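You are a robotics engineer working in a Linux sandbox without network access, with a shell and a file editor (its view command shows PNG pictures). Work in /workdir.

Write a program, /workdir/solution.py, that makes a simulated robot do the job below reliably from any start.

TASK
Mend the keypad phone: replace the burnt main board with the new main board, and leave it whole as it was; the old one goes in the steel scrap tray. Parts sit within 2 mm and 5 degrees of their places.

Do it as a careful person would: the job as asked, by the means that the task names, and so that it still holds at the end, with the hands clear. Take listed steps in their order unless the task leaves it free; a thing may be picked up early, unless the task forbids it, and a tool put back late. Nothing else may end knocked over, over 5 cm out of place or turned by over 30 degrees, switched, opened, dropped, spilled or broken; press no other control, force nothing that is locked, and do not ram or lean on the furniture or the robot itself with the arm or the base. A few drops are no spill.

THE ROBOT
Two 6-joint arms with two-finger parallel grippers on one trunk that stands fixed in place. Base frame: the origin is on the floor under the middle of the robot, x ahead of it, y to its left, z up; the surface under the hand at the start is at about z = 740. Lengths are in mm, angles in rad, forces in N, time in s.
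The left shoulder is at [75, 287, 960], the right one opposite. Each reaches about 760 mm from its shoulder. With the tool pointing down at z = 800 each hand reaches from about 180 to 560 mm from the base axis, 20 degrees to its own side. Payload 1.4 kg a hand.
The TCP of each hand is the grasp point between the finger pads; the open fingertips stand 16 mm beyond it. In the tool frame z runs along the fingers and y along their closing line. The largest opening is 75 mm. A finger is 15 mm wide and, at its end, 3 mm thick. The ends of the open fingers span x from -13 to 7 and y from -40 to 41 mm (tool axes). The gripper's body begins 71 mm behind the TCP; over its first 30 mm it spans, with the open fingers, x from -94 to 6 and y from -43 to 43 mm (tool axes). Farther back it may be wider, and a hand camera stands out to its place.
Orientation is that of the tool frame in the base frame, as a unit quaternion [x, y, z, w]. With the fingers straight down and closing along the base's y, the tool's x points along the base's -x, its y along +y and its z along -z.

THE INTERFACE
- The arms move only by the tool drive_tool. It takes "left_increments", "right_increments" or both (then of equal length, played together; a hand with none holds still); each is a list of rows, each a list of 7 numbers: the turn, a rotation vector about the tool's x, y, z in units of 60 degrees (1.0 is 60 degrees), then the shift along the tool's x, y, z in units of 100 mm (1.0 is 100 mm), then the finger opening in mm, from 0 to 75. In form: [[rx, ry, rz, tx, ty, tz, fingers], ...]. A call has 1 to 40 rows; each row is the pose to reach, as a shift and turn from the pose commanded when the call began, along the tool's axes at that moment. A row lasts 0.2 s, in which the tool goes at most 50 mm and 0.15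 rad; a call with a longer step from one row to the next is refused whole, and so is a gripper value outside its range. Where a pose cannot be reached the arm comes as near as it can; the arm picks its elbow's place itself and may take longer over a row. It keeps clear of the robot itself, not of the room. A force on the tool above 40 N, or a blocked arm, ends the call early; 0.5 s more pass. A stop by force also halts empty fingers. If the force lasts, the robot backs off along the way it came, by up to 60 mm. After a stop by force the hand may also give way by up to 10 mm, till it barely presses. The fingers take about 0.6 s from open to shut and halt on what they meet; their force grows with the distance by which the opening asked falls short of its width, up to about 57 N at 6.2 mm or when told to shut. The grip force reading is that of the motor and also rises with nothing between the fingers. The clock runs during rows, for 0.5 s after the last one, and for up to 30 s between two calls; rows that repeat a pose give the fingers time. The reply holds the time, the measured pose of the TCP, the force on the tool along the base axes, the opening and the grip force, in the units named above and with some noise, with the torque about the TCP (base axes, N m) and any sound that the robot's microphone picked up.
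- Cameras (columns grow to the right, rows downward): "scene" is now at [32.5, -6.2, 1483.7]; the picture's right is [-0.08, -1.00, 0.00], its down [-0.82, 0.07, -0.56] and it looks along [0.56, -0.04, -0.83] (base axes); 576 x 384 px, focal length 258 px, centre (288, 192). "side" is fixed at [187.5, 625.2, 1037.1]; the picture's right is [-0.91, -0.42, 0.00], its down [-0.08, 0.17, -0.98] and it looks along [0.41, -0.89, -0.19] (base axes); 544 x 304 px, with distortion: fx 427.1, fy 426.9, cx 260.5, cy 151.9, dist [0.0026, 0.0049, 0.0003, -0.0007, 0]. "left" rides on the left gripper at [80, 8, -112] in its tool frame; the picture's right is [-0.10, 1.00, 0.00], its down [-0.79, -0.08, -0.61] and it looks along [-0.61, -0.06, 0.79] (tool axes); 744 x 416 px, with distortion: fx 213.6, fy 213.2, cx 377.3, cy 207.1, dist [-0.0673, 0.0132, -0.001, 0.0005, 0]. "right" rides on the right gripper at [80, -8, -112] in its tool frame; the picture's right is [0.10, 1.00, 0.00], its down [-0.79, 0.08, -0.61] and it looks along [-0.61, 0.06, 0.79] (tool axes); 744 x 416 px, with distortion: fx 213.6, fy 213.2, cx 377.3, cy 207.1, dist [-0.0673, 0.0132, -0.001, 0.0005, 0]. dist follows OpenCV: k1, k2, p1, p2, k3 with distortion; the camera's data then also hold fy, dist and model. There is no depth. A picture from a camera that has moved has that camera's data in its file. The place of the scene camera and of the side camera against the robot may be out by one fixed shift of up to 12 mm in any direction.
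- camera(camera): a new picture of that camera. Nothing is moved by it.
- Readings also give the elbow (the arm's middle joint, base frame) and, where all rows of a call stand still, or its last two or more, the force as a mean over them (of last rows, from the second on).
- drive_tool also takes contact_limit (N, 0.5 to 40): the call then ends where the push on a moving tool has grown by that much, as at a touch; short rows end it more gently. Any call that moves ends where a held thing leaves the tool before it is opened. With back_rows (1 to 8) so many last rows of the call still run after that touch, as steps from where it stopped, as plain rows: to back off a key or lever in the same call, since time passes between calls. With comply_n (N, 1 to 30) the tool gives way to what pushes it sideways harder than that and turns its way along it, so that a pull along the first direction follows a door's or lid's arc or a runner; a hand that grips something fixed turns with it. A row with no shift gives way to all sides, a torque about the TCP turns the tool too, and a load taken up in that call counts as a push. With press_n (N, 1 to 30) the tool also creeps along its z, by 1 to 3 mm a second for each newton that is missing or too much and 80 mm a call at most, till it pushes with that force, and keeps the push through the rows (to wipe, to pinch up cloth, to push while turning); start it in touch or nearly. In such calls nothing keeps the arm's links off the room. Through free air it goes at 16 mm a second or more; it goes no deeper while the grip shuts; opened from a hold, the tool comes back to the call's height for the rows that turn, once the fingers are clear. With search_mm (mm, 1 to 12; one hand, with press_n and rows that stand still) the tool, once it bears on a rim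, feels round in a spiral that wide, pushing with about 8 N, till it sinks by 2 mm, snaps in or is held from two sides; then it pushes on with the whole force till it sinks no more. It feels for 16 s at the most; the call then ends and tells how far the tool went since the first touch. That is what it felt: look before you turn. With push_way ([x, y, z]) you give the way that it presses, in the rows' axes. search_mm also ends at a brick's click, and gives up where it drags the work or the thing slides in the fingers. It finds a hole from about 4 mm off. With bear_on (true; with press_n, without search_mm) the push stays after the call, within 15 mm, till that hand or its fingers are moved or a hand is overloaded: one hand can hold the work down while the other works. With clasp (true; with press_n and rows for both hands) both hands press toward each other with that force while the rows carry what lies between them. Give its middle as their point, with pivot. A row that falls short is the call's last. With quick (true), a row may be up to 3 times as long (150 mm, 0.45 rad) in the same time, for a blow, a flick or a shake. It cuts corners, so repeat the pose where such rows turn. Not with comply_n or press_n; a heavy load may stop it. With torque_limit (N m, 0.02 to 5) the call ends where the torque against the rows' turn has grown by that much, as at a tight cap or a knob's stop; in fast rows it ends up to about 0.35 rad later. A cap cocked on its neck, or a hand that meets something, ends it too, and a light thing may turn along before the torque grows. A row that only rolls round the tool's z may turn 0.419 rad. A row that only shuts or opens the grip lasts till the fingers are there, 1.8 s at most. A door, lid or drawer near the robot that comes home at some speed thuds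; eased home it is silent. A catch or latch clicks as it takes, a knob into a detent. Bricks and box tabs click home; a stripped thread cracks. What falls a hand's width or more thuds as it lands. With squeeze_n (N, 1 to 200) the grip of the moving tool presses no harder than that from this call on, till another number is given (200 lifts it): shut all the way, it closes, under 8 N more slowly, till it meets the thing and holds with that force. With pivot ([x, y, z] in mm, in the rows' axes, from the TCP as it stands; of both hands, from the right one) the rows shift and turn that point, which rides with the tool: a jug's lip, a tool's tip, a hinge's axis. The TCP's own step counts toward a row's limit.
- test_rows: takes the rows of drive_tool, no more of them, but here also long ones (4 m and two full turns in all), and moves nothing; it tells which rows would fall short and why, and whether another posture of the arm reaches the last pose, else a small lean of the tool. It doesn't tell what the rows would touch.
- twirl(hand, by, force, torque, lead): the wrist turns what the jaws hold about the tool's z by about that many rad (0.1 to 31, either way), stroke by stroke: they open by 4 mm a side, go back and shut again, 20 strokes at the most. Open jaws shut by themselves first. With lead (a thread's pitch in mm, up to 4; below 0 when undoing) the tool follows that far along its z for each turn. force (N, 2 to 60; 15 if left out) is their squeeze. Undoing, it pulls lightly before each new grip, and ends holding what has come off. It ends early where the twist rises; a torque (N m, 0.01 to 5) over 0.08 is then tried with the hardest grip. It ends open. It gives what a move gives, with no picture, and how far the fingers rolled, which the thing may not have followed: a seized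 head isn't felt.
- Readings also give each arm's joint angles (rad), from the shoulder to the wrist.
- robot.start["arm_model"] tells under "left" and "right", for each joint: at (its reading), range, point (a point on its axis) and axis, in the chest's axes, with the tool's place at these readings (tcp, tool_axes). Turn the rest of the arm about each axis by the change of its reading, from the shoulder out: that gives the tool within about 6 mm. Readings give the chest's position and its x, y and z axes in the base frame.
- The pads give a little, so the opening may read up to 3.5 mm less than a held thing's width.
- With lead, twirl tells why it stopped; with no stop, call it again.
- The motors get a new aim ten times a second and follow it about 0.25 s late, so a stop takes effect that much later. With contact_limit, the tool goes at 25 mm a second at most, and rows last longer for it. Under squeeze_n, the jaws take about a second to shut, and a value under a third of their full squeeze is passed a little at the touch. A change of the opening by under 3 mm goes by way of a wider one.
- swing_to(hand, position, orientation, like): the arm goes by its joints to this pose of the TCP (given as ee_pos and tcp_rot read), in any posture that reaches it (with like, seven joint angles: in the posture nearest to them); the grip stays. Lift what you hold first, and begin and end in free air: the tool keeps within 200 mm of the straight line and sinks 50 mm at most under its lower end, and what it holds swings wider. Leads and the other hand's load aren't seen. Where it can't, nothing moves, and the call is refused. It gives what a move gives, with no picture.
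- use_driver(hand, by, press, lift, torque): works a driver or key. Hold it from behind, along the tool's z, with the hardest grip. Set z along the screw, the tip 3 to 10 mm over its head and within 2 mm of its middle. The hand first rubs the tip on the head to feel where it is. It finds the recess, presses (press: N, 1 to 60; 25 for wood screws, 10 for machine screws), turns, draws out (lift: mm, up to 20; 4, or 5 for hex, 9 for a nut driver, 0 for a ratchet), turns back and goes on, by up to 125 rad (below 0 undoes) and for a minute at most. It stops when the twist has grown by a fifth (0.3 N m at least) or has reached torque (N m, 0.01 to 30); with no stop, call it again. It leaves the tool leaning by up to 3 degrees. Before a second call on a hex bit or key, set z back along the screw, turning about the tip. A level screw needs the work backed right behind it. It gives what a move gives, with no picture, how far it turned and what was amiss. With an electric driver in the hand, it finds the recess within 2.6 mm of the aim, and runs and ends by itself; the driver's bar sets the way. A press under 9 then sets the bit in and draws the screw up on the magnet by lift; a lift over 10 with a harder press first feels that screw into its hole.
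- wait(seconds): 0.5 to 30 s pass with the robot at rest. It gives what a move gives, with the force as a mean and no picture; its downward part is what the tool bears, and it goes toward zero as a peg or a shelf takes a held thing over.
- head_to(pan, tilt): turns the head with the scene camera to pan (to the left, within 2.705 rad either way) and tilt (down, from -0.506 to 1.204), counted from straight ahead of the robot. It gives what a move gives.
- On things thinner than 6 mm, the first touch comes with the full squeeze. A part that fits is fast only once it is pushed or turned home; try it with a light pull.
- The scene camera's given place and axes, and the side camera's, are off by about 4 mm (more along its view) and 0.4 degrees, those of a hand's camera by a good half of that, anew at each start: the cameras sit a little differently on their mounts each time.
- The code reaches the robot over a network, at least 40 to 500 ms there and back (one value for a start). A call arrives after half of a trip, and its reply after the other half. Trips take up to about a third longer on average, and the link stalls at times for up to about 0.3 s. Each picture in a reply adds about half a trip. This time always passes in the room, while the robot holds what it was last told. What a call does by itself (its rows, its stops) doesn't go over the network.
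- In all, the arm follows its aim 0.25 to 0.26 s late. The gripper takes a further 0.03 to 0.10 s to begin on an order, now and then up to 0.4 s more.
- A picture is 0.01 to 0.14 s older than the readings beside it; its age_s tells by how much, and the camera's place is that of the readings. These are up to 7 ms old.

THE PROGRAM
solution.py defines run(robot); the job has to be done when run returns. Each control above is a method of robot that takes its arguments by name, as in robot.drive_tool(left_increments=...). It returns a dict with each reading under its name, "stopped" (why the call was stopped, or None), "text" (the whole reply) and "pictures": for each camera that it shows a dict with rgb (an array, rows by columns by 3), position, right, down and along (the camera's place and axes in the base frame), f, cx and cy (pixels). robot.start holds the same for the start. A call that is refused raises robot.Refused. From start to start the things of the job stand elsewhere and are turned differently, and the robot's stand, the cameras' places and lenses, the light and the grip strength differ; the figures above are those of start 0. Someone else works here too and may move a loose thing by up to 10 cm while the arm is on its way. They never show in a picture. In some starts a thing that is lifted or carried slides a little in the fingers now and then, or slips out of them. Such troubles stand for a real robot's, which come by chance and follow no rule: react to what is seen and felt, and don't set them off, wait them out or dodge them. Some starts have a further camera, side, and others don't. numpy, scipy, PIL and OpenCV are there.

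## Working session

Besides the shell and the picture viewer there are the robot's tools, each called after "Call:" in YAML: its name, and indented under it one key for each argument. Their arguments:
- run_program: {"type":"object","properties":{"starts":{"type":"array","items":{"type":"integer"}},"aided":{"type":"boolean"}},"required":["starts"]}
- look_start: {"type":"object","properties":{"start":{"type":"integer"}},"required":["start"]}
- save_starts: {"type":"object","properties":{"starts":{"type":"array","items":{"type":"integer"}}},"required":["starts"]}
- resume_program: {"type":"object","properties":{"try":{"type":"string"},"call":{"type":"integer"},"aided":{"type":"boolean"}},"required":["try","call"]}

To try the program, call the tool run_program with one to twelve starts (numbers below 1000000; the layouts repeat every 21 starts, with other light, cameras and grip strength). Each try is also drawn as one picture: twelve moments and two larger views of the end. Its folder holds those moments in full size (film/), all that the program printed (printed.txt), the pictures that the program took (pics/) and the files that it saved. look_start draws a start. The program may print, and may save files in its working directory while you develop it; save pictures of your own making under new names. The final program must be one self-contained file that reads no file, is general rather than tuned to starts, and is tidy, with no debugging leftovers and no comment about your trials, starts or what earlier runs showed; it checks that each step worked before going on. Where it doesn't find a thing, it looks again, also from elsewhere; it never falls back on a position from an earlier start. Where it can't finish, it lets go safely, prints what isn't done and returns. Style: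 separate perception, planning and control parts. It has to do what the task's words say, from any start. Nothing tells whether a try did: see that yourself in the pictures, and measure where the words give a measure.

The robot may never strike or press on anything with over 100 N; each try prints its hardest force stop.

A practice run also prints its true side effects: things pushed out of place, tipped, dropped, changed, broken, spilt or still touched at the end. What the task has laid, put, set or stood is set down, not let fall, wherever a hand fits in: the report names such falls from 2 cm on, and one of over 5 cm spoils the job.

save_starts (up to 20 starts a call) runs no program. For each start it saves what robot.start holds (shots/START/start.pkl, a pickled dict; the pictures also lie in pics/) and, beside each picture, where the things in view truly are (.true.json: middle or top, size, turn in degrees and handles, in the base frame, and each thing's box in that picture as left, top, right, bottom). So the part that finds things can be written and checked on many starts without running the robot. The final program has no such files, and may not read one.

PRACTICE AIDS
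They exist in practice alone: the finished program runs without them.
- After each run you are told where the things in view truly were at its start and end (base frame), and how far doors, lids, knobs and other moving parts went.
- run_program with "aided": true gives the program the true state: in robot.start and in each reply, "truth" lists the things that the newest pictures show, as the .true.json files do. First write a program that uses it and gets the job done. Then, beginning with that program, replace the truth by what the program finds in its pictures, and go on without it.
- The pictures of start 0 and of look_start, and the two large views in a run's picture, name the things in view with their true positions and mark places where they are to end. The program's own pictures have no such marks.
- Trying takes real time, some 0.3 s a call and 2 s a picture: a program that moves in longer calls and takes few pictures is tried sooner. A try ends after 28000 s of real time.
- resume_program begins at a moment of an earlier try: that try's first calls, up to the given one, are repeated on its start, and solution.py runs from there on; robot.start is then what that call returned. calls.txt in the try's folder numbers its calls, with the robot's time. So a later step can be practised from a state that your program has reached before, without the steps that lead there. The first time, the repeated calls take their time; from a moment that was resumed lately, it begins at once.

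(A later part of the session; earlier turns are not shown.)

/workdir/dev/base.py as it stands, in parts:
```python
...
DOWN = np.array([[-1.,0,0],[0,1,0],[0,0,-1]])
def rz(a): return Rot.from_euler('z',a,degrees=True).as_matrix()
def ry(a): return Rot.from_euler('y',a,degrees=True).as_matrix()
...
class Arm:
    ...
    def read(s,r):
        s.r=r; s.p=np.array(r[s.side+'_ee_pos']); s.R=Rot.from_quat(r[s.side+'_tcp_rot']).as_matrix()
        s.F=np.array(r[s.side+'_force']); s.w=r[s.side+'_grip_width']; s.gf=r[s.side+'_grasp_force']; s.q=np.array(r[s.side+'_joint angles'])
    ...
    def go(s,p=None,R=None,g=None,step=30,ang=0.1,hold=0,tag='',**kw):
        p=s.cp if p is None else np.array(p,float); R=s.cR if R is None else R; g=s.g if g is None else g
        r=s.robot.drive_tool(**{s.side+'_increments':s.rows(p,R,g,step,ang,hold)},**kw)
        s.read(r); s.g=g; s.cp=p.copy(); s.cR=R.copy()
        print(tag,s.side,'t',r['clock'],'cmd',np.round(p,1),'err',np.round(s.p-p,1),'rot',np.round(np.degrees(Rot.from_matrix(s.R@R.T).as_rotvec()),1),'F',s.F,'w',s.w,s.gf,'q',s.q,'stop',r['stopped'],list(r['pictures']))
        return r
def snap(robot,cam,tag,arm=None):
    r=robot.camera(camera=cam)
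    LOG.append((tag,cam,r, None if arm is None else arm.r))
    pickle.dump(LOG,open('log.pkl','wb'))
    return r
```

```bash
cd /workdir; ls -R runs | head -60; head -c 5000 runs/002_start0/printed.txt; cat runs/002_start0/calls.txt | head -40
```

```text
runs:
002_start0

runs/002_start0:
calls.txt
film
film.png
log.pkl
pics
printed.txt
solution.py

runs/002_start0/film:
00_0s.png
01_5s.png
02_5s.png
03_10s.png
04_10s.png
05_17s.png
06_17s.png
07_22s.png
08_22s.png
09_28s.png
10_28s.png
11_31s.png

runs/002_start0/pics:
000_left.json
000_left.png
000_right.json
000_right.png
000_scene.json
000_scene.png
000_side.json
000_side.png
003_scene.json
003_scene.png
005_right.json
005_right.png
007_right.json
007_right.png
010_right.json
010_right.png
012_right.json
012_right.png
015_right.json
015_right.png
018_right.json
018_right.png
020_right.json
020_right.png
022_right.json
022_right.png
025_right.json
025_right.png
029_left.json
029_left.png
031_left.json
031_left.png
 left t 2.5 cmd [ 330.  330. 1000.] err [-1.7  0.6  1.9] rot [ 0.7  0.2 -0. ] F [-3.  -1.3 -2.4] w 74.9 0.1 q [-0.094  0.168  0.     1.557  1.422  1.576 -0.096] stop None []
clock: 2.5
left_ee_pos: [328.3, 330.6, 1001.9]
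left_tcp_rot: [0.001, 1.0, 0.003, -0.003]
left_force: [-3.0, -1.3, -2.4]
left_torque: [0.08, -0.02, 0.07]
left_grip_width: 74.9
left_grasp_force: 0.1
left_joint angles: [-0.094, 0.168, 0.0, 1.557, 1.422, 1.576, -0.096]
left_elbow: [126.5, 306.9, 1218.8]
right_ee_pos: [297.4, -150.8, 1027.4]
right_tcp_rot: [-0.001, 1.0, 0.002, -0.003]
right_force: [0.7, 0.3, -0.8]
right_torque: [0.02, 0.02, 0.01]
right_grip_width: 74.8
right_grasp_force: 0.1
right_joint angles: [0.485, 0.195, 0.0, 1.421, 1.525, 1.566, 0.483]
right_elbow: [124.5, -269.5, 1222.6]
left joints allow a turn about the tool's z of: [1.92, -2.269]
chest position: [-0.0, 0.1, 960.0]
chest axes: [[1.0, 0.0, 0.0], [0.0, 1.0, 0.0], [0.0, 0.0, 1.0]]
head pan, tilt: [-0.079, 0.974]
dict_keys(['stopped', 'text', 'clock', 'left_ee_pos', 'left_tcp_rot', 'left_force', 'left_torque', 'left_grip_width', 'left_grasp_force', 'left_joint angles', 'left_elbow', 'right_ee_pos', 'right_tcp_rot', 'right_force', 'right_torque', 'right_grip_width', 'right_grasp_force', 'right_joint angles', 'right_elbow', "left joints allow a turn about the tool's z of", 'chest position', 'chest axes', 'head pan, tilt', 'truth', 'pictures'])
 right t 4.6 cmd [ 330. -330. 1000.] err [-1.2 -1.3  0.2] rot [-0.6  0.2 -0.1] F [-3.4  1.2 -2. ] w 74.8 0.0 q [-0.096  0.171  0.     1.559  1.421  1.576 -0.096] stop None []
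clock: 4.6
left_ee_pos: [328.3, 331.1, 1002.0]
left_tcp_rot: [0.001, 1.0, 0.003, -0.003]
left_force: [-1.6, -0.2, -1.1]
left_torque: [0.08, 0.02, 0.02]
left_grip_width: 74.9
left_grasp_force: 0.1
left_joint angles: [-0.096, 0.168, 0.0, 1.557, 1.422, 1.578, -0.098]
left_elbow: [126.5, 306.9, 1218.8]
right_ee_pos: [328.8, -331.3, 1000.2]
right_tcp_rot: [0.0, 1.0, -0.003, -0.005]
right_force: [-3.4, 1.2, -2.0]
right_torque: [-0.04, 0.04, -0.05]
right_grip_width: 74.8
right_grasp_force: 0.0
right_joint angles: [-0.096, 0.171, 0.0, 1.559, 1.421, 1.576, -0.096]
right_elbow: [124.4, -306.8, 1218.4]
right joints allow a turn about the tool's z of: [2.269, -1.92]
chest position: [-0.0, 0.1, 960.0]
chest axes: [[1.0, 0.0, 0.0], [0.0, 1.0, 0.0], [0.0, 0.0, 1.0]]
head pan, tilt: [-0.079, 0.974]
taken
dict_keys(['stopped', 'text', 'taken', 'truth', 'pictures'])
 right t 7.7 cmd [480. -85. 900.] err [-11.8 -20.2   9.5] rot [ 0.1 -0.5  0.1] F [-2.4 -0.9 -0.6] w 74.8 0.1 q [0.405 1.016 0.    0.593 1.529 1.567 0.403] stop None []
 right t 9.0 cmd [507. -85. 850.] err [-12.  -18.8  12.6] rot [ 0.1 -0.7 -0.1] F [-5.9 -2.3  0.4] w 74.8 0.1 q [0.387 1.241 0.    0.34  1.552 1.567 0.387] stop None []
 right t 10.3 cmd [507. -85. 815.] err [-10.7 -17.5   8. ] rot [ 0.1 -0.5 -0.1] F [-10.4  -3.3   0. ] w 74.8 0.1 q [0.389 1.203 0.    0.574 1.361 1.567 0.389] stop None []
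 right t 11.5 cmd [560. -85. 830.] err [-55.3 -17.4  -1.9] rot [ 0.2 -0.8 -0.1] F [-3.  -1.5  1.6] w 74.8 0.1 q [0.382 1.33  0.    0.3   1.501 1.567 0.384] stop None []
 right t 12.6 cmd [560. -85. 900.] err [-58.5 -18.7 -66. ] rot [ 0.  -0.3 -0.1] F [-1.2  0.5 -1. ] w 74.8 0.0 q [0.382 1.33  0.    0.276 1.534 1.567 0.382] stop None []
 right t 14.9 cmd [620. -60. 900.] err [-56.1 -20.5 -66. ] rot [ 0.4 -0.3 -0.3] F [ 5.   2.4 -0.2] w 74.8 0.0 q [0.483 0.742 0.    1.553 0.117 1.908 0.361] stop None []
 right t 16.7 cmd [ 620. -160.  900.] err [-57.2 -19.  -65.8] rot [ 0.1 -0.4 -0.5] F [ 6.1  2.  -1. ] w 74.8 0.0 q [ 0.284  0.611  0.     1.791 -0.031  1.775  0.208] stop None []
 right t 18.8 cmd [620.  20. 900.] err [-55.4 -21.5 -58.9] rot [ 0.5 -0.8  0.1] F [-7.4 -6.6 -0.8] w 74.8 0.0 q [0.621 0.89  0.    1.246 0.307 1.997 0.468] stop None []
 right t 21.8 cmd [ 600. -255.  860.] err [-54.4 -19.5 -59.6] rot [ 0.  -0.8 -0.1] F [-6.8  0.2  1. ] w 74.8 0.1 q [0.049 1.309 0.    0.452 1.367 1.573 0.051] stop None []
 right t 23.5 cmd [ 512. -280.  860.] err [-54.6 -18.3 -66.6] rot [-0.1 -0.3 -0.1] F [ 5.4 -0.3 -0.9] w 74.8 0.1 q [0.005 0.813 0.    1.436 0.887 1.573 0.007] stop None []
 right t 25.7 cmd [ 400. -330.  950.] err [-55.5 -20.3 -65.6] rot [-0.3 -0.7 -0.1] F [4.  0.  0.3] w 74.8 0.1 q [-0.15   0.279  0.     1.89   0.96   1.576 -0.148] stop None []
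 left t 28.1 cmd [559. 146. 850.] err [-50.3  40.4  31.7] rot [ 0.2  0.5 -0.2] F [-8.6  2.6 -1.3] w 74.9 0.0 q [0.227 1.147 0.    0.452 1.55  1.573 0.223] stop None []
 left t 29.4 cmd [559. 146. 800.] err [-49.   39.   30.1] rot [ 0.1  0.2 -0.2] F [ 1.9 -0.5  0.4] w 74.9 0.0 q [0.229 1.107 0.    0.737 1.302 1.571 0.225] stop None []
 left t 31.2 cmd [559. 146. 900.] err [-50.6  39.4 -13.5] rot [ 0.  -0.5 -0.3] F [ 9.9 -2.1  0.6] w 74.9 0.1 q [0.23  1.107 0.    0.508 1.518 1.573 0.225] stop None []
1 2.5 s drive_tool
2 4.6 s drive_tool
3 4.7 s camera
4 7.7 s drive_tool
5 7.8 s camera
6 9.0 s drive_tool
7 9.2 s camera
8 10.3 s drive_tool
9 10.5 s camera
10 11.5 s drive_tool
11 11.7 s camera
12 12.6 s drive_tool
13 14.9 s drive_tool
14 15.2 s camera
15 16.7 s drive_tool
16 16.9 s camera
17 18.8 s drive_tool
18 19.0 s camera
19 21.8 s drive_tool
20 21.9 s camera
21 23.5 s drive_tool
22 23.7 s camera
23 25.7 s drive_tool
24 28.1 s drive_tool
25 28.3 s camera
26 29.4 s drive_tool
27 29.6 s camera
28 31.2 s drive_tool
```

View /workdir/runs/002_start0/film.png

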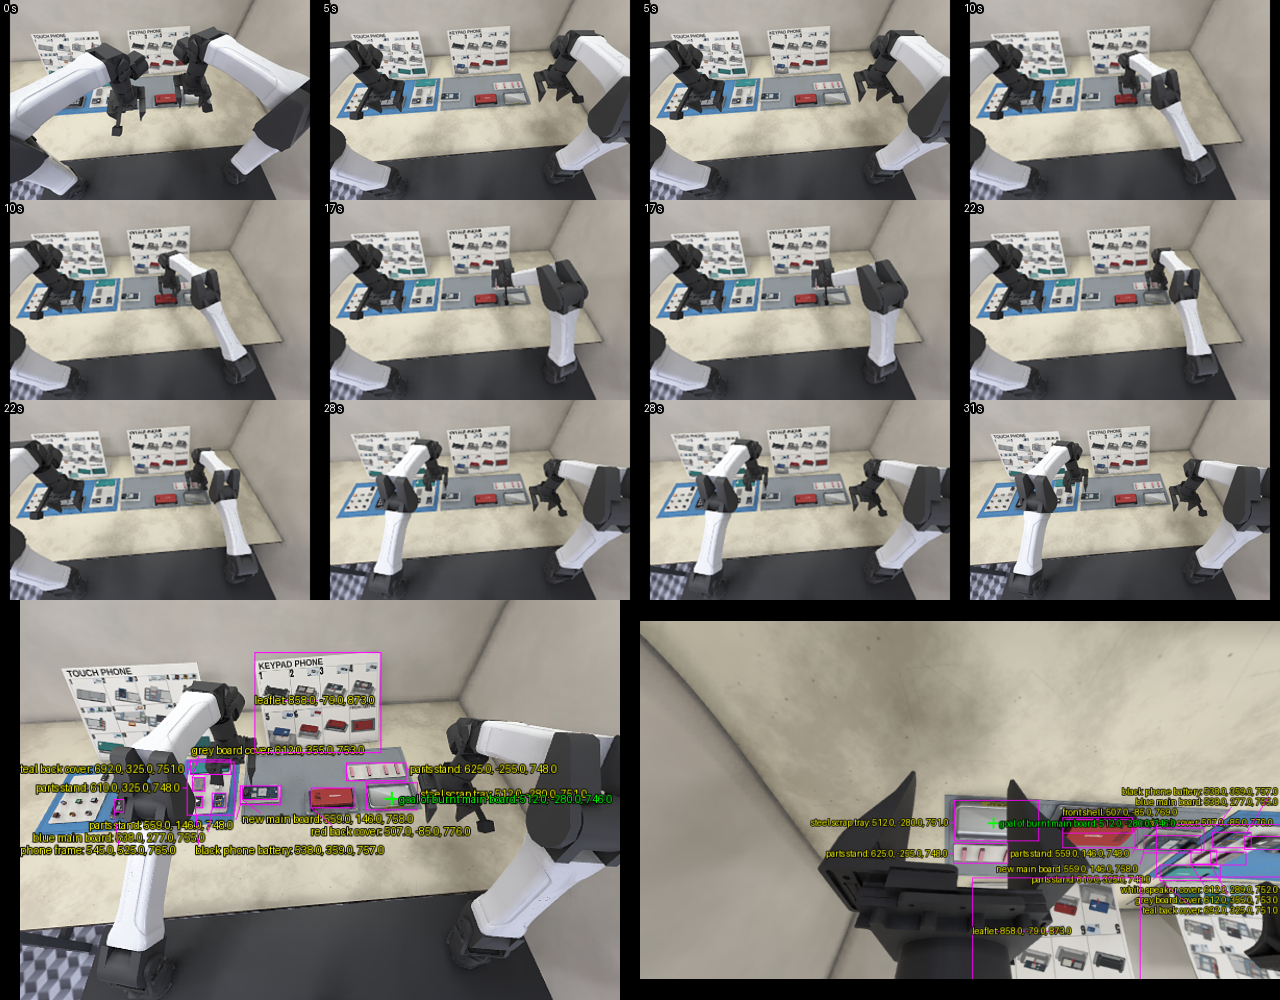

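```bash
cd /workdir; cat > dev/mont.py <<'EOF'
import sys,cv2,numpy as np,glob
def mont(files,out,cols=2,scale=1,rot=True,crop=None):
    ims=[]
    for f in files:
        im=cv2.imread(f)
        if crop: im=im[crop[1]:crop[3],crop[0]:crop[2]]
        if rot and ('left' in f or 'right' in f): im=im[::-1,::-1].copy()
        im=cv2.resize(im,None,fx=scale,fy=scale,interpolation=cv2.INTER_CUBIC)
        cv2.putText(im,f.split('/')[-1],(3,14),0,0.5,(0,255,255),1)
        ims.append(im)
    H=max(i.shape[0] for i in ims);W=max(i.shape[1] for i in ims)
    ims=[cv2.copyMakeBorder(i,0,H-i.shape[0],0,W-i.shape[1],0) for i in ims]
    while len(ims)%cols: ims.append(np.zeros_like(ims[0]))
    cv2.imwrite(out,np.vstack([np.hstack(ims[i:i+cols]) for i in range(0,len(ims),cols)]))
if __name__=='__main__':
    import argparse
    a=argparse.ArgumentParser(); a.add_argument('files',nargs='+'); a.add_argument('-o',default='tmp/m.png'); a.add_argument('-c',type=int,default=2); a.add_argument('-s',type=float,default=1); a.add_argument('--crop',type=int,nargs=4); a.add_argument('--norot',action='store_true')
    a=a.parse_args(); mont(a.files,a.o,a.c,a.s,not a.norot,a.crop)
EOF
cd runs/002_start0/pics; python3 /workdir/dev/mont.py 007_right.png 010_right.png 012_right.png 015_right.png 020_right.png 022_right.png 029_left.png 031_left.png -o /workdir/tmp/m.png
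```

```text
(no output)
```

View /workdir/tmp/m.png

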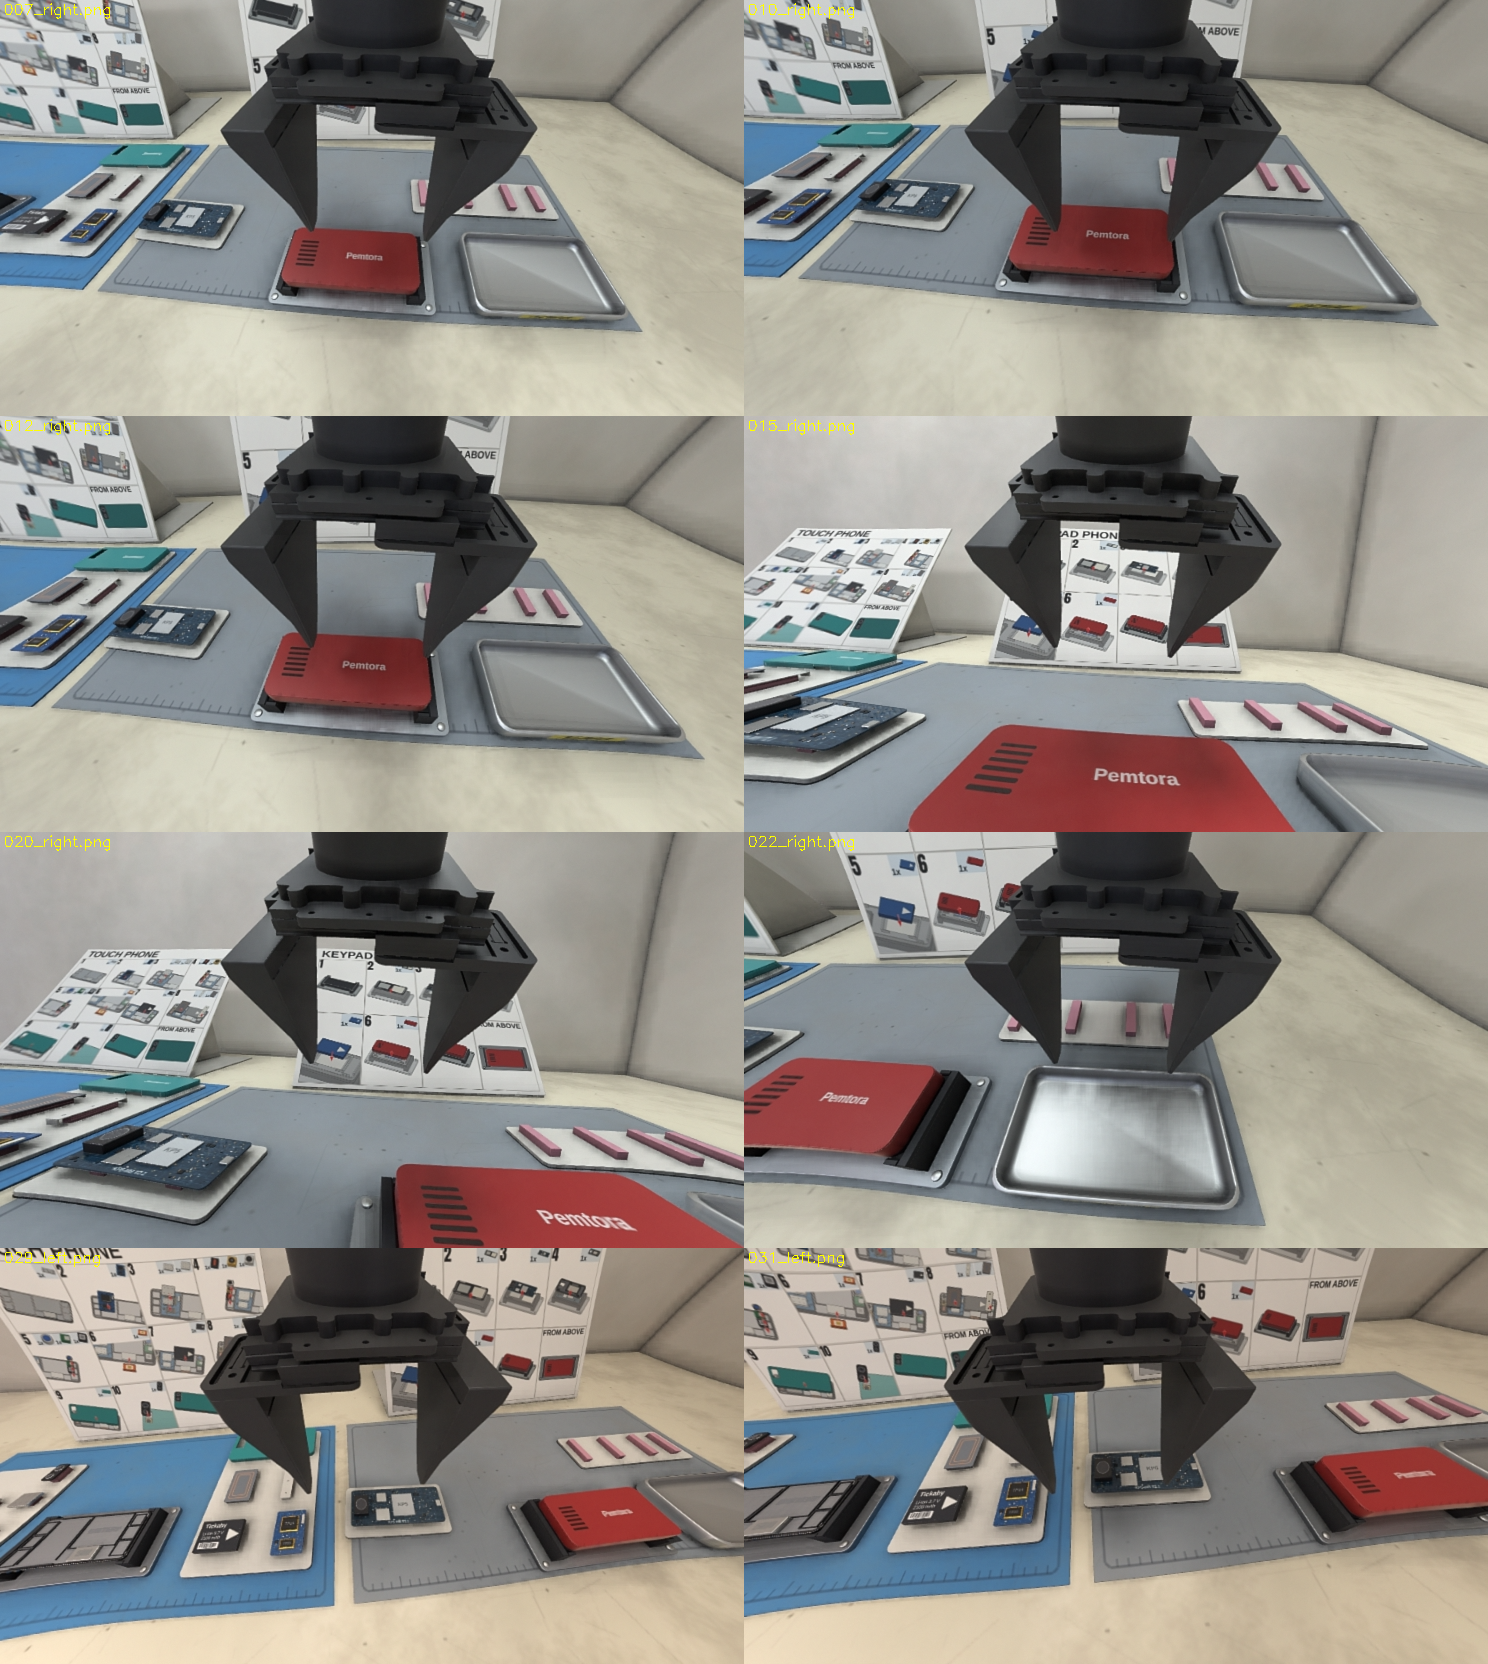

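```bash
cd /workdir; cat > dev/kin.py <<'EOF'
class Kin:
    """Forward and inverse kinematics from the arm model that the robot reports."""
    def __init__(s, start, side):
        m=start['arm_model'][side]; idx=[0,1,3,4,5,6]
        s.idx=idx
        s.at=np.array(m['at'])[idx]; s.rng=np.array(m['range'])[idx]
        c=np.array([0,0,960.])
        s.pt=np.array(m['point'])[idx]+c; s.ax=np.array(m['axis'])[idx]; s.ax/=np.linalg.norm(s.ax,axis=1)[:,None]
        s.tcp=np.array(m['tcp'])+c; s.R0=Rot.from_matrix(np.array(m['tool_axes']).T).as_matrix()
    def fk(s,q,jac=False):
        R=np.eye(3); t=np.zeros(3); A=[];P=[]
        for i in range(6):
            A.append(R@s.ax[i]); P.append(R@s.pt[i]+t)
            Ri=cv2.Rodrigues(s.ax[i]*(q[i]-s.at[i]))[0]
            t=t+R@(s.pt[i]-Ri@s.pt[i]); R=R@Ri
        p=R@s.tcp+t
        if not jac: return p,R@s.R0
        A=np.array(A);P=np.array(P)
        return p,R@s.R0,np.vstack([np.cross(A,p-P).T,A.T])
    def ik(s,p,R,q=None):
        q=np.array([0.3,0.8,1.2,1.0,1.57,0.]) if q is None else np.array(q,float)
        W=np.array([1,1,1,200,200,200.])
        for it in range(60):
            pp,RR,J=s.fk(q,True)
            e=np.r_[p-pp,cv2.Rodrigues(R@RR.T)[0].ravel()]*W
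            if np.linalg.norm(e)<0.02: return q,True
            J=J*W[:,None]
            d=np.linalg.solve(J.T@J+4*np.eye(6),J.T@e)
            q=q+d*min(1,0.4/np.abs(d).max())
        return q,False
    def margin(s,p,R,q=None):
        q,ok=s.ik(np.array(p,float),R,q)
        return (min((q-s.rng[:,0]).min(),(s.rng[:,1]-q).min()) if ok else -1),q
EOF
cat > tmp/t1.py <<'EOF'
exec(open('dev/base.py').read()); exec(open('dev/kin.py').read())
st=pickle.load(open('shots/0/start.pkl','rb'))
K={s:Kin(st,s) for s in('left','right')}
np.set_printoptions(precision=2,suppress=True,linewidth=150)
print(K['right'].fk(np.array([0.389,1.203,0.574,1.361,1.567,0.389])))
for name,pts in dict(phone=[(507,y,785) for y in(-85,15,65,115)],stand=[(625,y-170,765) for y in(-85,15,65,115)],tray=[(512,y-195,765) for y in(-85,15,65,115)],new=[(559,146,765),(609,240,765),(574,290,765),(460,221,765)]).items():
  for p in pts:
    for s in K:
      for yaw in (-90,0,90):
        out=[]
        for dz in (0,30,60):
          m,q=K[s].margin(np.array(p)+[0,0,dz],rz(yaw)@DOWN); out.append((m,q))
        if out[0][0]>0: print(name,p,s,yaw,np.array([o[0] for o in out]),out[0][1])
EOF
python3 tmp/t1.py
```

```text
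(array([ 496.34, -102.5 ,  823.09]), array([[-1.,  0.,  0.],
       [ 0.,  1.,  0.],
       [-0.,  0., -1.]]))
phone (507, -85, 785) right -90 [0.12 0.12 0.12] [0.37 0.98 1.15 1.   1.57 1.94]
phone (507, -85, 785) right 90 [0.32 0.22 0.09] [ 0.53  1.2   0.73  1.21  1.57 -1.05]
phone (507, 65, 785) left -90 [ 0.22  0.06 -1.  ] [ 0.56  1.31  0.52  1.31  1.57 -1.01]
phone (507, 65, 785) left 90 [0.08 0.08 0.08] [0.4  1.02 1.09 1.04 1.57 1.97]
phone (507, 115, 785) left -90 [0.42 0.33 0.22] [ 0.47  1.1   0.92  1.12  1.57 -1.1 ]
phone (507, 115, 785) left 0 [ 0.25  0.12 -1.  ] [0.36 1.28 0.58 1.29 1.57 0.36]
phone (507, 115, 785) left 90 [0.18 0.18 0.18] [0.31 0.94 1.24 0.96 1.57 1.88]
tray (512, -280, 765) right -90 [0.54 0.54 0.51] [-0.05  0.91  1.38  0.85  1.57  1.52]
tray (512, -280, 765) right 0 [0.5  0.42 0.33] [0.04 1.1  1.01 1.03 1.57 0.04]
tray (512, -280, 765) right 90 [0.63 0.59 0.5 ] [ 0.14  0.93  1.35  0.87  1.57 -1.43]
tray (512, -180, 765) right -90 [0.32 0.32 0.32] [0.17 0.93 1.34 0.87 1.57 1.74]
tray (512, -180, 765) right 0 [0.43 0.34 0.24] [0.24 1.18 0.85 1.11 1.57 0.24]
tray (512, -180, 765) right 90 [0.58 0.49 0.4 ] [ 0.35  1.03  1.16  0.96  1.57 -1.22]
tray (512, -130, 765) right -90 [0.22 0.22 0.22] [0.27 0.98 1.25 0.91 1.57 1.84]
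tray (512, -130, 765) right 0 [0.32 0.22 0.07] [0.33 1.29 0.63 1.22 1.57 0.33]
tray (512, -130, 765) right 90 [0.48 0.4  0.31] [ 0.44  1.12  0.97  1.05  1.57 -1.13]
tray (512, -80, 765) right -90 [0.12 0.12 0.12] [0.37 1.05 1.12 0.98 1.57 1.94]
tray (512, -80, 765) right 90 [0.32 0.23 0.09] [ 0.53  1.28  0.65  1.21  1.57 -1.04]
new (559, 146, 765) left 90 [0.27 0.27 0.23] [0.22 1.19 0.84 1.12 1.57 1.79]
new (574, 290, 765) left -90 [0.38 0.29 0.18] [ 0.1   1.23  0.76  1.16  1.57 -1.47]
new (574, 290, 765) left 90 [0.39 0.3  0.2 ] [-0.07  1.21  0.78  1.14  1.57  1.5 ]
new (460, 221, 765) left -90 [0.79 0.7  0.61] [ 0.3   0.79  1.6   0.74  1.57 -1.27]
new (460, 221, 765) left 0 [0.69 0.61 0.52] [0.18 0.91 1.39 0.85 1.57 0.18]
new (460, 221, 765) left 90 [0.4 0.4 0.4] [0.09 0.74 1.7  0.7  1.57 1.66]
```

```bash
cd /workdir; cat > tmp/t2.py <<'EOF'
exec(open('dev/base.py').read()); exec(open('dev/kin.py').read())
st=pickle.load(open('shots/0/start.pkl','rb'))
K={s:Kin(st,s) for s in('left','right')}
np.set_printoptions(precision=2,suppress=True,linewidth=170)
leans=np.arange(-40,41,10)
print(leans,'(lean>0: fingers point towards tool -x, i.e. camera goes overhead)')
for name,pts in dict(phone=[(507,y,785) for y in(-85,15,65,115)],stand=[(625,y-170+45,765) for y in(-85,15,65,115)],tray=[(512,y-195,765) for y in(-85,15,65,115)],new=[(559,146,765),(609,240,765),(574,290,765),(460,221,765)]).items():
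  for p in pts:
    for s in K:
      for yaw in (-90,90):
        out=[min(K[s].margin(np.array(p)+[0,0,dz],rz(yaw)@DOWN@ry(-l))[0] for dz in (0,40)) for l in leans]
        if max(out)>0: print(name,p,s,yaw,np.array(out))
print(rz(90)@DOWN@ry(-20))
EOF
python3 tmp/t2.py
```

```text
[-40 -30 -20 -10   0  10  20  30  40] (lean>0: fingers point towards tool -x, i.e. camera goes overhead)
phone (507, -85, 785) left -90 [-1.  -1.  -1.  -1.  -1.  -1.  -1.  -1.   0.7]
phone (507, -85, 785) right -90 [ 0.27  0.25  0.22  0.17  0.12  0.06 -0.01 -1.   -1.  ]
phone (507, -85, 785) right 90 [-1.   -1.   -1.   -1.    0.18  0.39  0.55  0.68  0.8 ]
phone (507, 15, 785) left -90 [-1.   -1.   -1.   -1.   -1.   -1.    0.43  0.65  0.84]
phone (507, 15, 785) left 90 [ 0.09  0.09  0.07  0.04 -0.01 -1.   -1.   -1.   -1.  ]
phone (507, 15, 785) right -90 [ 0.02  0.02  0.01 -0.02 -0.06 -1.   -1.   -1.   -1.  ]
phone (507, 15, 785) right 90 [-1.   -1.   -1.   -1.   -1.   -1.    0.26  0.6   0.83]
phone (507, 65, 785) left -90 [-1.   -1.   -1.   -1.   -1.    0.34  0.53  0.68  0.82]
phone (507, 65, 785) left 90 [ 0.22  0.2   0.17  0.13  0.08  0.02 -1.   -1.   -1.  ]
phone (507, 65, 785) right 90 [-1.   -1.   -1.   -1.   -1.   -1.   -1.    0.25  0.78]
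phone (507, 115, 785) left -90 [-1.   -1.   -1.    0.08  0.29  0.45  0.57  0.67  0.77]
phone (507, 115, 785) left 90 [ 0.36  0.33  0.28  0.24  0.18  0.12  0.04 -0.12 -1.  ]
tray (512, -280, 765) right -90 [0.42 0.5  0.54 0.57 0.54 0.48 0.41 0.32 0.23]
tray (512, -280, 765) right 90 [0.29 0.4  0.47 0.53 0.56 0.57 0.5  0.42 0.34]
tray (512, -180, 765) right -90 [ 0.55  0.49  0.44  0.38  0.32  0.26  0.18  0.09 -0.02]
tray (512, -180, 765) right 90 [-1.   -0.25  0.21  0.35  0.47  0.55  0.62  0.67  0.62]
tray (512, -130, 765) right -90 [ 0.4   0.36  0.32  0.27  0.22  0.15  0.08 -0.01 -1.  ]
tray (512, -130, 765) right 90 [-1.   -1.   -1.    0.19  0.37  0.51  0.62  0.71  0.76]
tray (512, -80, 765) left -90 [-1.   -1.   -1.   -1.   -1.   -1.   -1.   -1.    0.72]
tray (512, -80, 765) right -90 [ 0.26  0.24  0.21  0.17  0.12  0.06 -0.02 -1.   -1.  ]
tray (512, -80, 765) right 90 [-1.   -1.   -1.   -1.    0.19  0.42  0.58  0.72  0.85]
new (559, 146, 765) left -90 [-1.   -1.   -1.   -1.   -1.    0.24  0.39  0.49  0.56]
new (559, 146, 765) left 90 [-0.57  0.41  0.37  0.32  0.27  0.14 -1.   -1.   -1.  ]
new (574, 290, 765) left -90 [-1.   -1.   -0.07  0.21  0.26  0.27  0.26  0.21  0.1 ]
new (574, 290, 765) left 90 [-1.   -1.    0.19  0.25  0.27  0.27  0.23  0.15 -0.04]
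new (460, 221, 765) left -90 [0.26 0.4  0.51 0.6  0.67 0.72 0.66 0.59 0.51]
new (460, 221, 765) left 90 [0.69 0.61 0.54 0.47 0.4  0.33 0.24 0.14 0.03]
[[-0.   -1.    0.  ]
 [-0.94  0.    0.34]
 [-0.34  0.   -0.94]]
```

```bash
cd /workdir; cat > tmp/t3.py <<'EOF'
exec(open('dev/base.py').read()); exec(open('dev/kin.py').read())
st=pickle.load(open('shots/0/start.pkl','rb'))
K={s:Kin(st,s) for s in('left','right')}
np.set_printoptions(precision=2,suppress=True,linewidth=170)
for p,R in [([790,-200,1020],rz(10)@ry(-70)@DOWN),([790,-100,1020],rz(20)@ry(-70)@DOWN),([790,-10,1020],rz(25)@ry(-70)@DOWN),([770,-200,930],rz(10)@ry(-70)@DOWN),([770,-100,930],rz(20)@ry(-70)@DOWN),([770,-10,930],rz(25)@ry(-70)@DOWN),
  ([507,-85,850],ry(-45)@DOWN),([480,-85,830],ry(-50)@DOWN),([507,-85,830],rz(90)@DOWN@ry(-30)),([507,-20,830],rz(90)@DOWN@ry(-20))]:
    print(p,K['right'].margin(p,R))
EOF
python3 tmp/t3.py
cat > dev/e1.py <<'EOF'
def run(robot):
    L=Arm(robot,'left'); R=Arm(robot,'right')
    r=L.go([330,330,1000])
    R.go([500,-200,1000],rz(10)@ry(-50)@DOWN)
    for p,Q in [([790,-200,1020],rz(10)@ry(-70)@DOWN),([790,-100,1020],rz(20)@ry(-70)@DOWN),([790,-10,1020],rz(25)@ry(-70)@DOWN),([770,-10,930],rz(25)@ry(-70)@DOWN),([770,-100,930],rz(20)@ry(-70)@DOWN),([770,-200,930],rz(10)@ry(-70)@DOWN)]:
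        R.go(p,Q); snap(robot,'right','c',R)
    R.go([507,-85,880],ry(-45)@DOWN)
    R.go([507,-85,830],ry(-45)@DOWN); snap(robot,'right','c',R)
    R.go([480,-85,815],ry(-50)@DOWN); snap(robot,'right','c',R)
    R.go([480,-85,860],ry(-20)@DOWN)
    R.go([507,-85,830],rz(90)@DOWN@ry(-30)); snap(robot,'right','c',R)
    R.go([507,-30,830],rz(90)@DOWN@ry(-30)); snap(robot,'right','c',R)
    R.go([507,-85,810],rz(90)@DOWN@ry(-30)); snap(robot,'right','c',R)
    R.go([507,-85,810],rz(90)@DOWN@ry(-5)); snap(robot,'right','c',R)
    snap(robot,'side','c',R)
EOF
cat dev/base.py dev/e1.py > solution.py
```

```text
[790, -200, 1020] (-1, array([ 0.13,  1.14,  0.41,  0.37,  1.53, -0.02]))
[790, -100, 1020] (-1, array([ 0.25,  1.16,  0.4 ,  0.36,  1.48, -0.03]))
[790, -10, 1020] (-1, array([ 0.37,  1.17,  0.4 ,  0.34,  1.5 , -0.02]))
[770, -200, 930] (np.float64(0.777764848018816), array([ 0.13,  1.1 ,  0.81,  0.01,  1.53, -0.01]))
[770, -100, 930] (np.float64(0.27842157568908765), array([ 0.26,  1.35,  0.31,  0.26,  1.48, -0.03]))
[770, -10, 930] (-1, array([ 0.38,  1.3 ,  0.43,  0.18,  1.51, -0.02]))
[507, -85, 850] (np.float64(1.1652517027945664), array([0.54, 0.54, 1.82, 0.07, 1.94, 0.4 ]))
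[480, -85, 830] (np.float64(1.011657200121658), array([ 0.59,  0.5 ,  2.04, -0.18,  2.01,  0.41]))
[507, -85, 830] (np.float64(0.6657557341020505), array([ 0.36,  0.86,  1.21,  0.87,  1.08, -1.16]))
[507, -20, 830] (np.float64(0.4223465253849219), array([ 0.53,  1.09,  0.76,  1.11,  1.27, -1.01]))
```

Call:
run_program:
  starts: [0]
  aided: true

```text
start 0: the program ran to its end; ended at 32 s after 29 calls; force stops 0; side effects: none; picture: runs/003_start0/film.png
truly, at the start (base frame, mm): new main board middle [559.0, 146.0, 758.0], turned -93.0 degrees; front shell middle [507.0, -85.0, 769.0], turned -90.0 degrees; red back cover middle [507.0, -85.0, 776.0], turned -90.0 degrees; scrap top [512.0, -280.0, 746.0], turned -90.0 degrees; steel scrap tray middle [512.0, -280.0, 751.0], turned -90.0 degrees; parts stand middle [559.0, 146.0, 748.0], turned -93.0 degrees; blue main board middle [538.0, 277.0, 755.0], turned -90.0 degrees; parts stand middle [625.0, -255.0, 748.0], turned -90.0 degrees
truly, at the end (base frame, mm): new main board middle [559.0, 146.0, 758.0], turned -93.0 degrees; front shell middle [507.0, -85.0, 769.0], turned -90.0 degrees; red back cover middle [507.0, -85.0, 776.0], turned -90.0 degrees; scrap top [512.0, -280.0, 746.0], turned -90.0 degrees; steel scrap tray middle [512.0, -280.0, 751.0], turned -90.0 degrees; parts stand middle [625.0, -255.0, 748.0], turned -90.0 degrees; black phone battery middle [538.0, 359.0, 757.0], turned -90.0 degrees; blue main board middle [538.0, 277.0, 755.0], turned -90.0 degrees; parts stand middle [559.0, 146.0, 748.0], turned -93.0 degrees; phone frame middle [545.0, 525.0, 765.0], turned -90.0 degrees; grey board cover middle [612.0, 355.0, 753.0], turned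 -90.0 degrees; white speaker cover middle [612.0, 289.0, 752.0], turned -90.0 degrees; parts stand middle [610.0, 325.0, 748.0], turned -90.0 degrees; leaflet middle [858.0, -79.0, 873.0], turned -87.0 degrees; teal back cover middle [692.0, 325.0, 751.0], turned -90.0 degrees
20.] err [-30.6   0.5   8.2] rot [-0.2  0.8 -0.2] F [-3.4  0.1  0.8] w 74.8 0.1 q [ 0.136  1.162  0.     0.283  0.49   1.539 -0.014] stop None []
 right t 8.8 cmd [ 790. -100. 1020.] err [-30.5 -91.1   3. ] rot [-0.2  1.1 -9. ] F [-2.9 -1.5  1.6] w 74.8 0.1 q [ 0.145  1.18   0.     0.265  0.494  1.531 -0.014] stop None []
 right t 10.0 cmd [ 790.  -10. 1020.] err [ -31.5 -174.2    2. ] rot [ -0.3   1.2 -13.7] F [-2.2 -0.1  2.3] w 74.8 0.1 q [ 0.155  1.187  0.     0.255  0.499  1.532 -0.012] stop None []
 right t 11.7 cmd [770. -10. 930.] err [ -34.9 -171.2   -6.8] rot [ -0.6   1.9 -13.5] F [11.3  1.3 -0.4] w 74.8 0.0 q [ 0.168  0.948  0.     1.103 -0.094  1.539 -0.012] stop None []
 right t 13.2 cmd [ 770. -100.  930.] err [ -56.5 -166.9   -5.7] rot [ -0.6   2.  -13.7] F [ 4.9 -0.3  0.3] w 74.8 0.1 q [ 0.035  0.812  0.     1.351 -0.206  1.503 -0.03 ] stop None []
 right t 14.9 cmd [ 770. -200.  930.] err [ -79.  -163.2   -4.9] rot [ -0.6   2.  -13.1] F [ 0.6 -0.7 -1.3] w 74.8 0.1 q [-0.11   0.733  0.     1.489 -0.265  1.522 -0.03 ] stop None []
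 right t 17.9 cmd [507. -85. 880.] err [ -45.5 -108.2    4.3] rot [ -0.4   1.7 -13.5] F [-4.8 -2.7 -1.3] w 74.8 0.0 q [0.377 0.232 0.    2.087 0.168 1.983 0.464] stop None []
 right t 19.0 cmd [507. -85. 830.] err [ -48.2 -106.9    8.6] rot [ -0.3   1.7 -13.3] F [ 4.5  0.3 -1.1] w 74.8 0.0 q [ 0.382  0.328  0.     2.176 -0.017  1.983  0.469] stop None []
 right t 20.3 cmd [480. -85. 815.] err [ -47.1 -100.     5.4] rot [ -0.5   1.7 -13.4] F [3.4 0.7 2.1] w 74.8 0.1 q [ 0.459  0.311  0.     2.361 -0.241  2.075  0.496] stop None []
 right t 22.4 cmd [480. -85. 860.] err [ -46.3 -100.3    6.5] rot [ -0.7   1.2 -13.4] F [-3.7 -1.3 -0.9] w 74.8 0.0 q [0.319 0.415 0.    1.772 0.679 1.752 0.525] stop None []
 right t 26.3 cmd [507. -85. 830.] err [ -48.3 -106.9    7.1] rot [ -0.7   1.2 -13.7] F [-2.6  0.1  0. ] w 74.8 0.1 q [ 0.168  0.541  0.     1.721  0.681  1.1   -1.114] stop None []
 right t 27.7 cmd [507. -30. 830.] err [ -37.6 -108.8    8.5] rot [ -0.5   1.4 -13.6] F [-6.5 -1.2  0.1] w 74.8 0.1 q [ 0.284  0.606  0.     1.616  0.667  1.119 -0.986] stop None []
 right t 29.0 cmd [507. -85. 810.] err [ -48.3 -109.1    4.2] rot [ -1.    1.8 -13.7] F [-3.1  0.8  1. ] w 74.8 0.1 q [ 0.162  0.588  0.     1.745  0.621  1.1   -1.115] stop None []
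 right t 30.9 cmd [507. -85. 810.] err [ -48.1 -108.7    6.9] rot [ -0.3   1.4 -13.5] F [-6.5 -3.1  0. ] w 74.8 0.1 q [ 0.318  0.735  0.     1.466  0.918  1.491 -1.012] stop None []
```

```bash
cd /workdir/runs/003_start0/pics; ls; python3 /workdir/dev/mont.py $(ls 0*_right.png | sed -n '2p;5p') -s 2 -c 1 -o /workdir/tmp/m.png
```

```text
000_left.json
000_left.png
000_right.json
000_right.png
000_scene.json
000_scene.png
000_side.json
000_side.png
005_right.json
005_right.png
007_right.json
007_right.png
009_right.json
009_right.png
012_right.json
012_right.png
014_right.json
014_right.png
016_right.json
016_right.png
020_right.json
020_right.png
022_right.json
022_right.png
026_right.json
026_right.png
028_right.json
028_right.png
030_right.json
030_right.png
032_right.json
032_right.png
033_side.json
033_side.png
```

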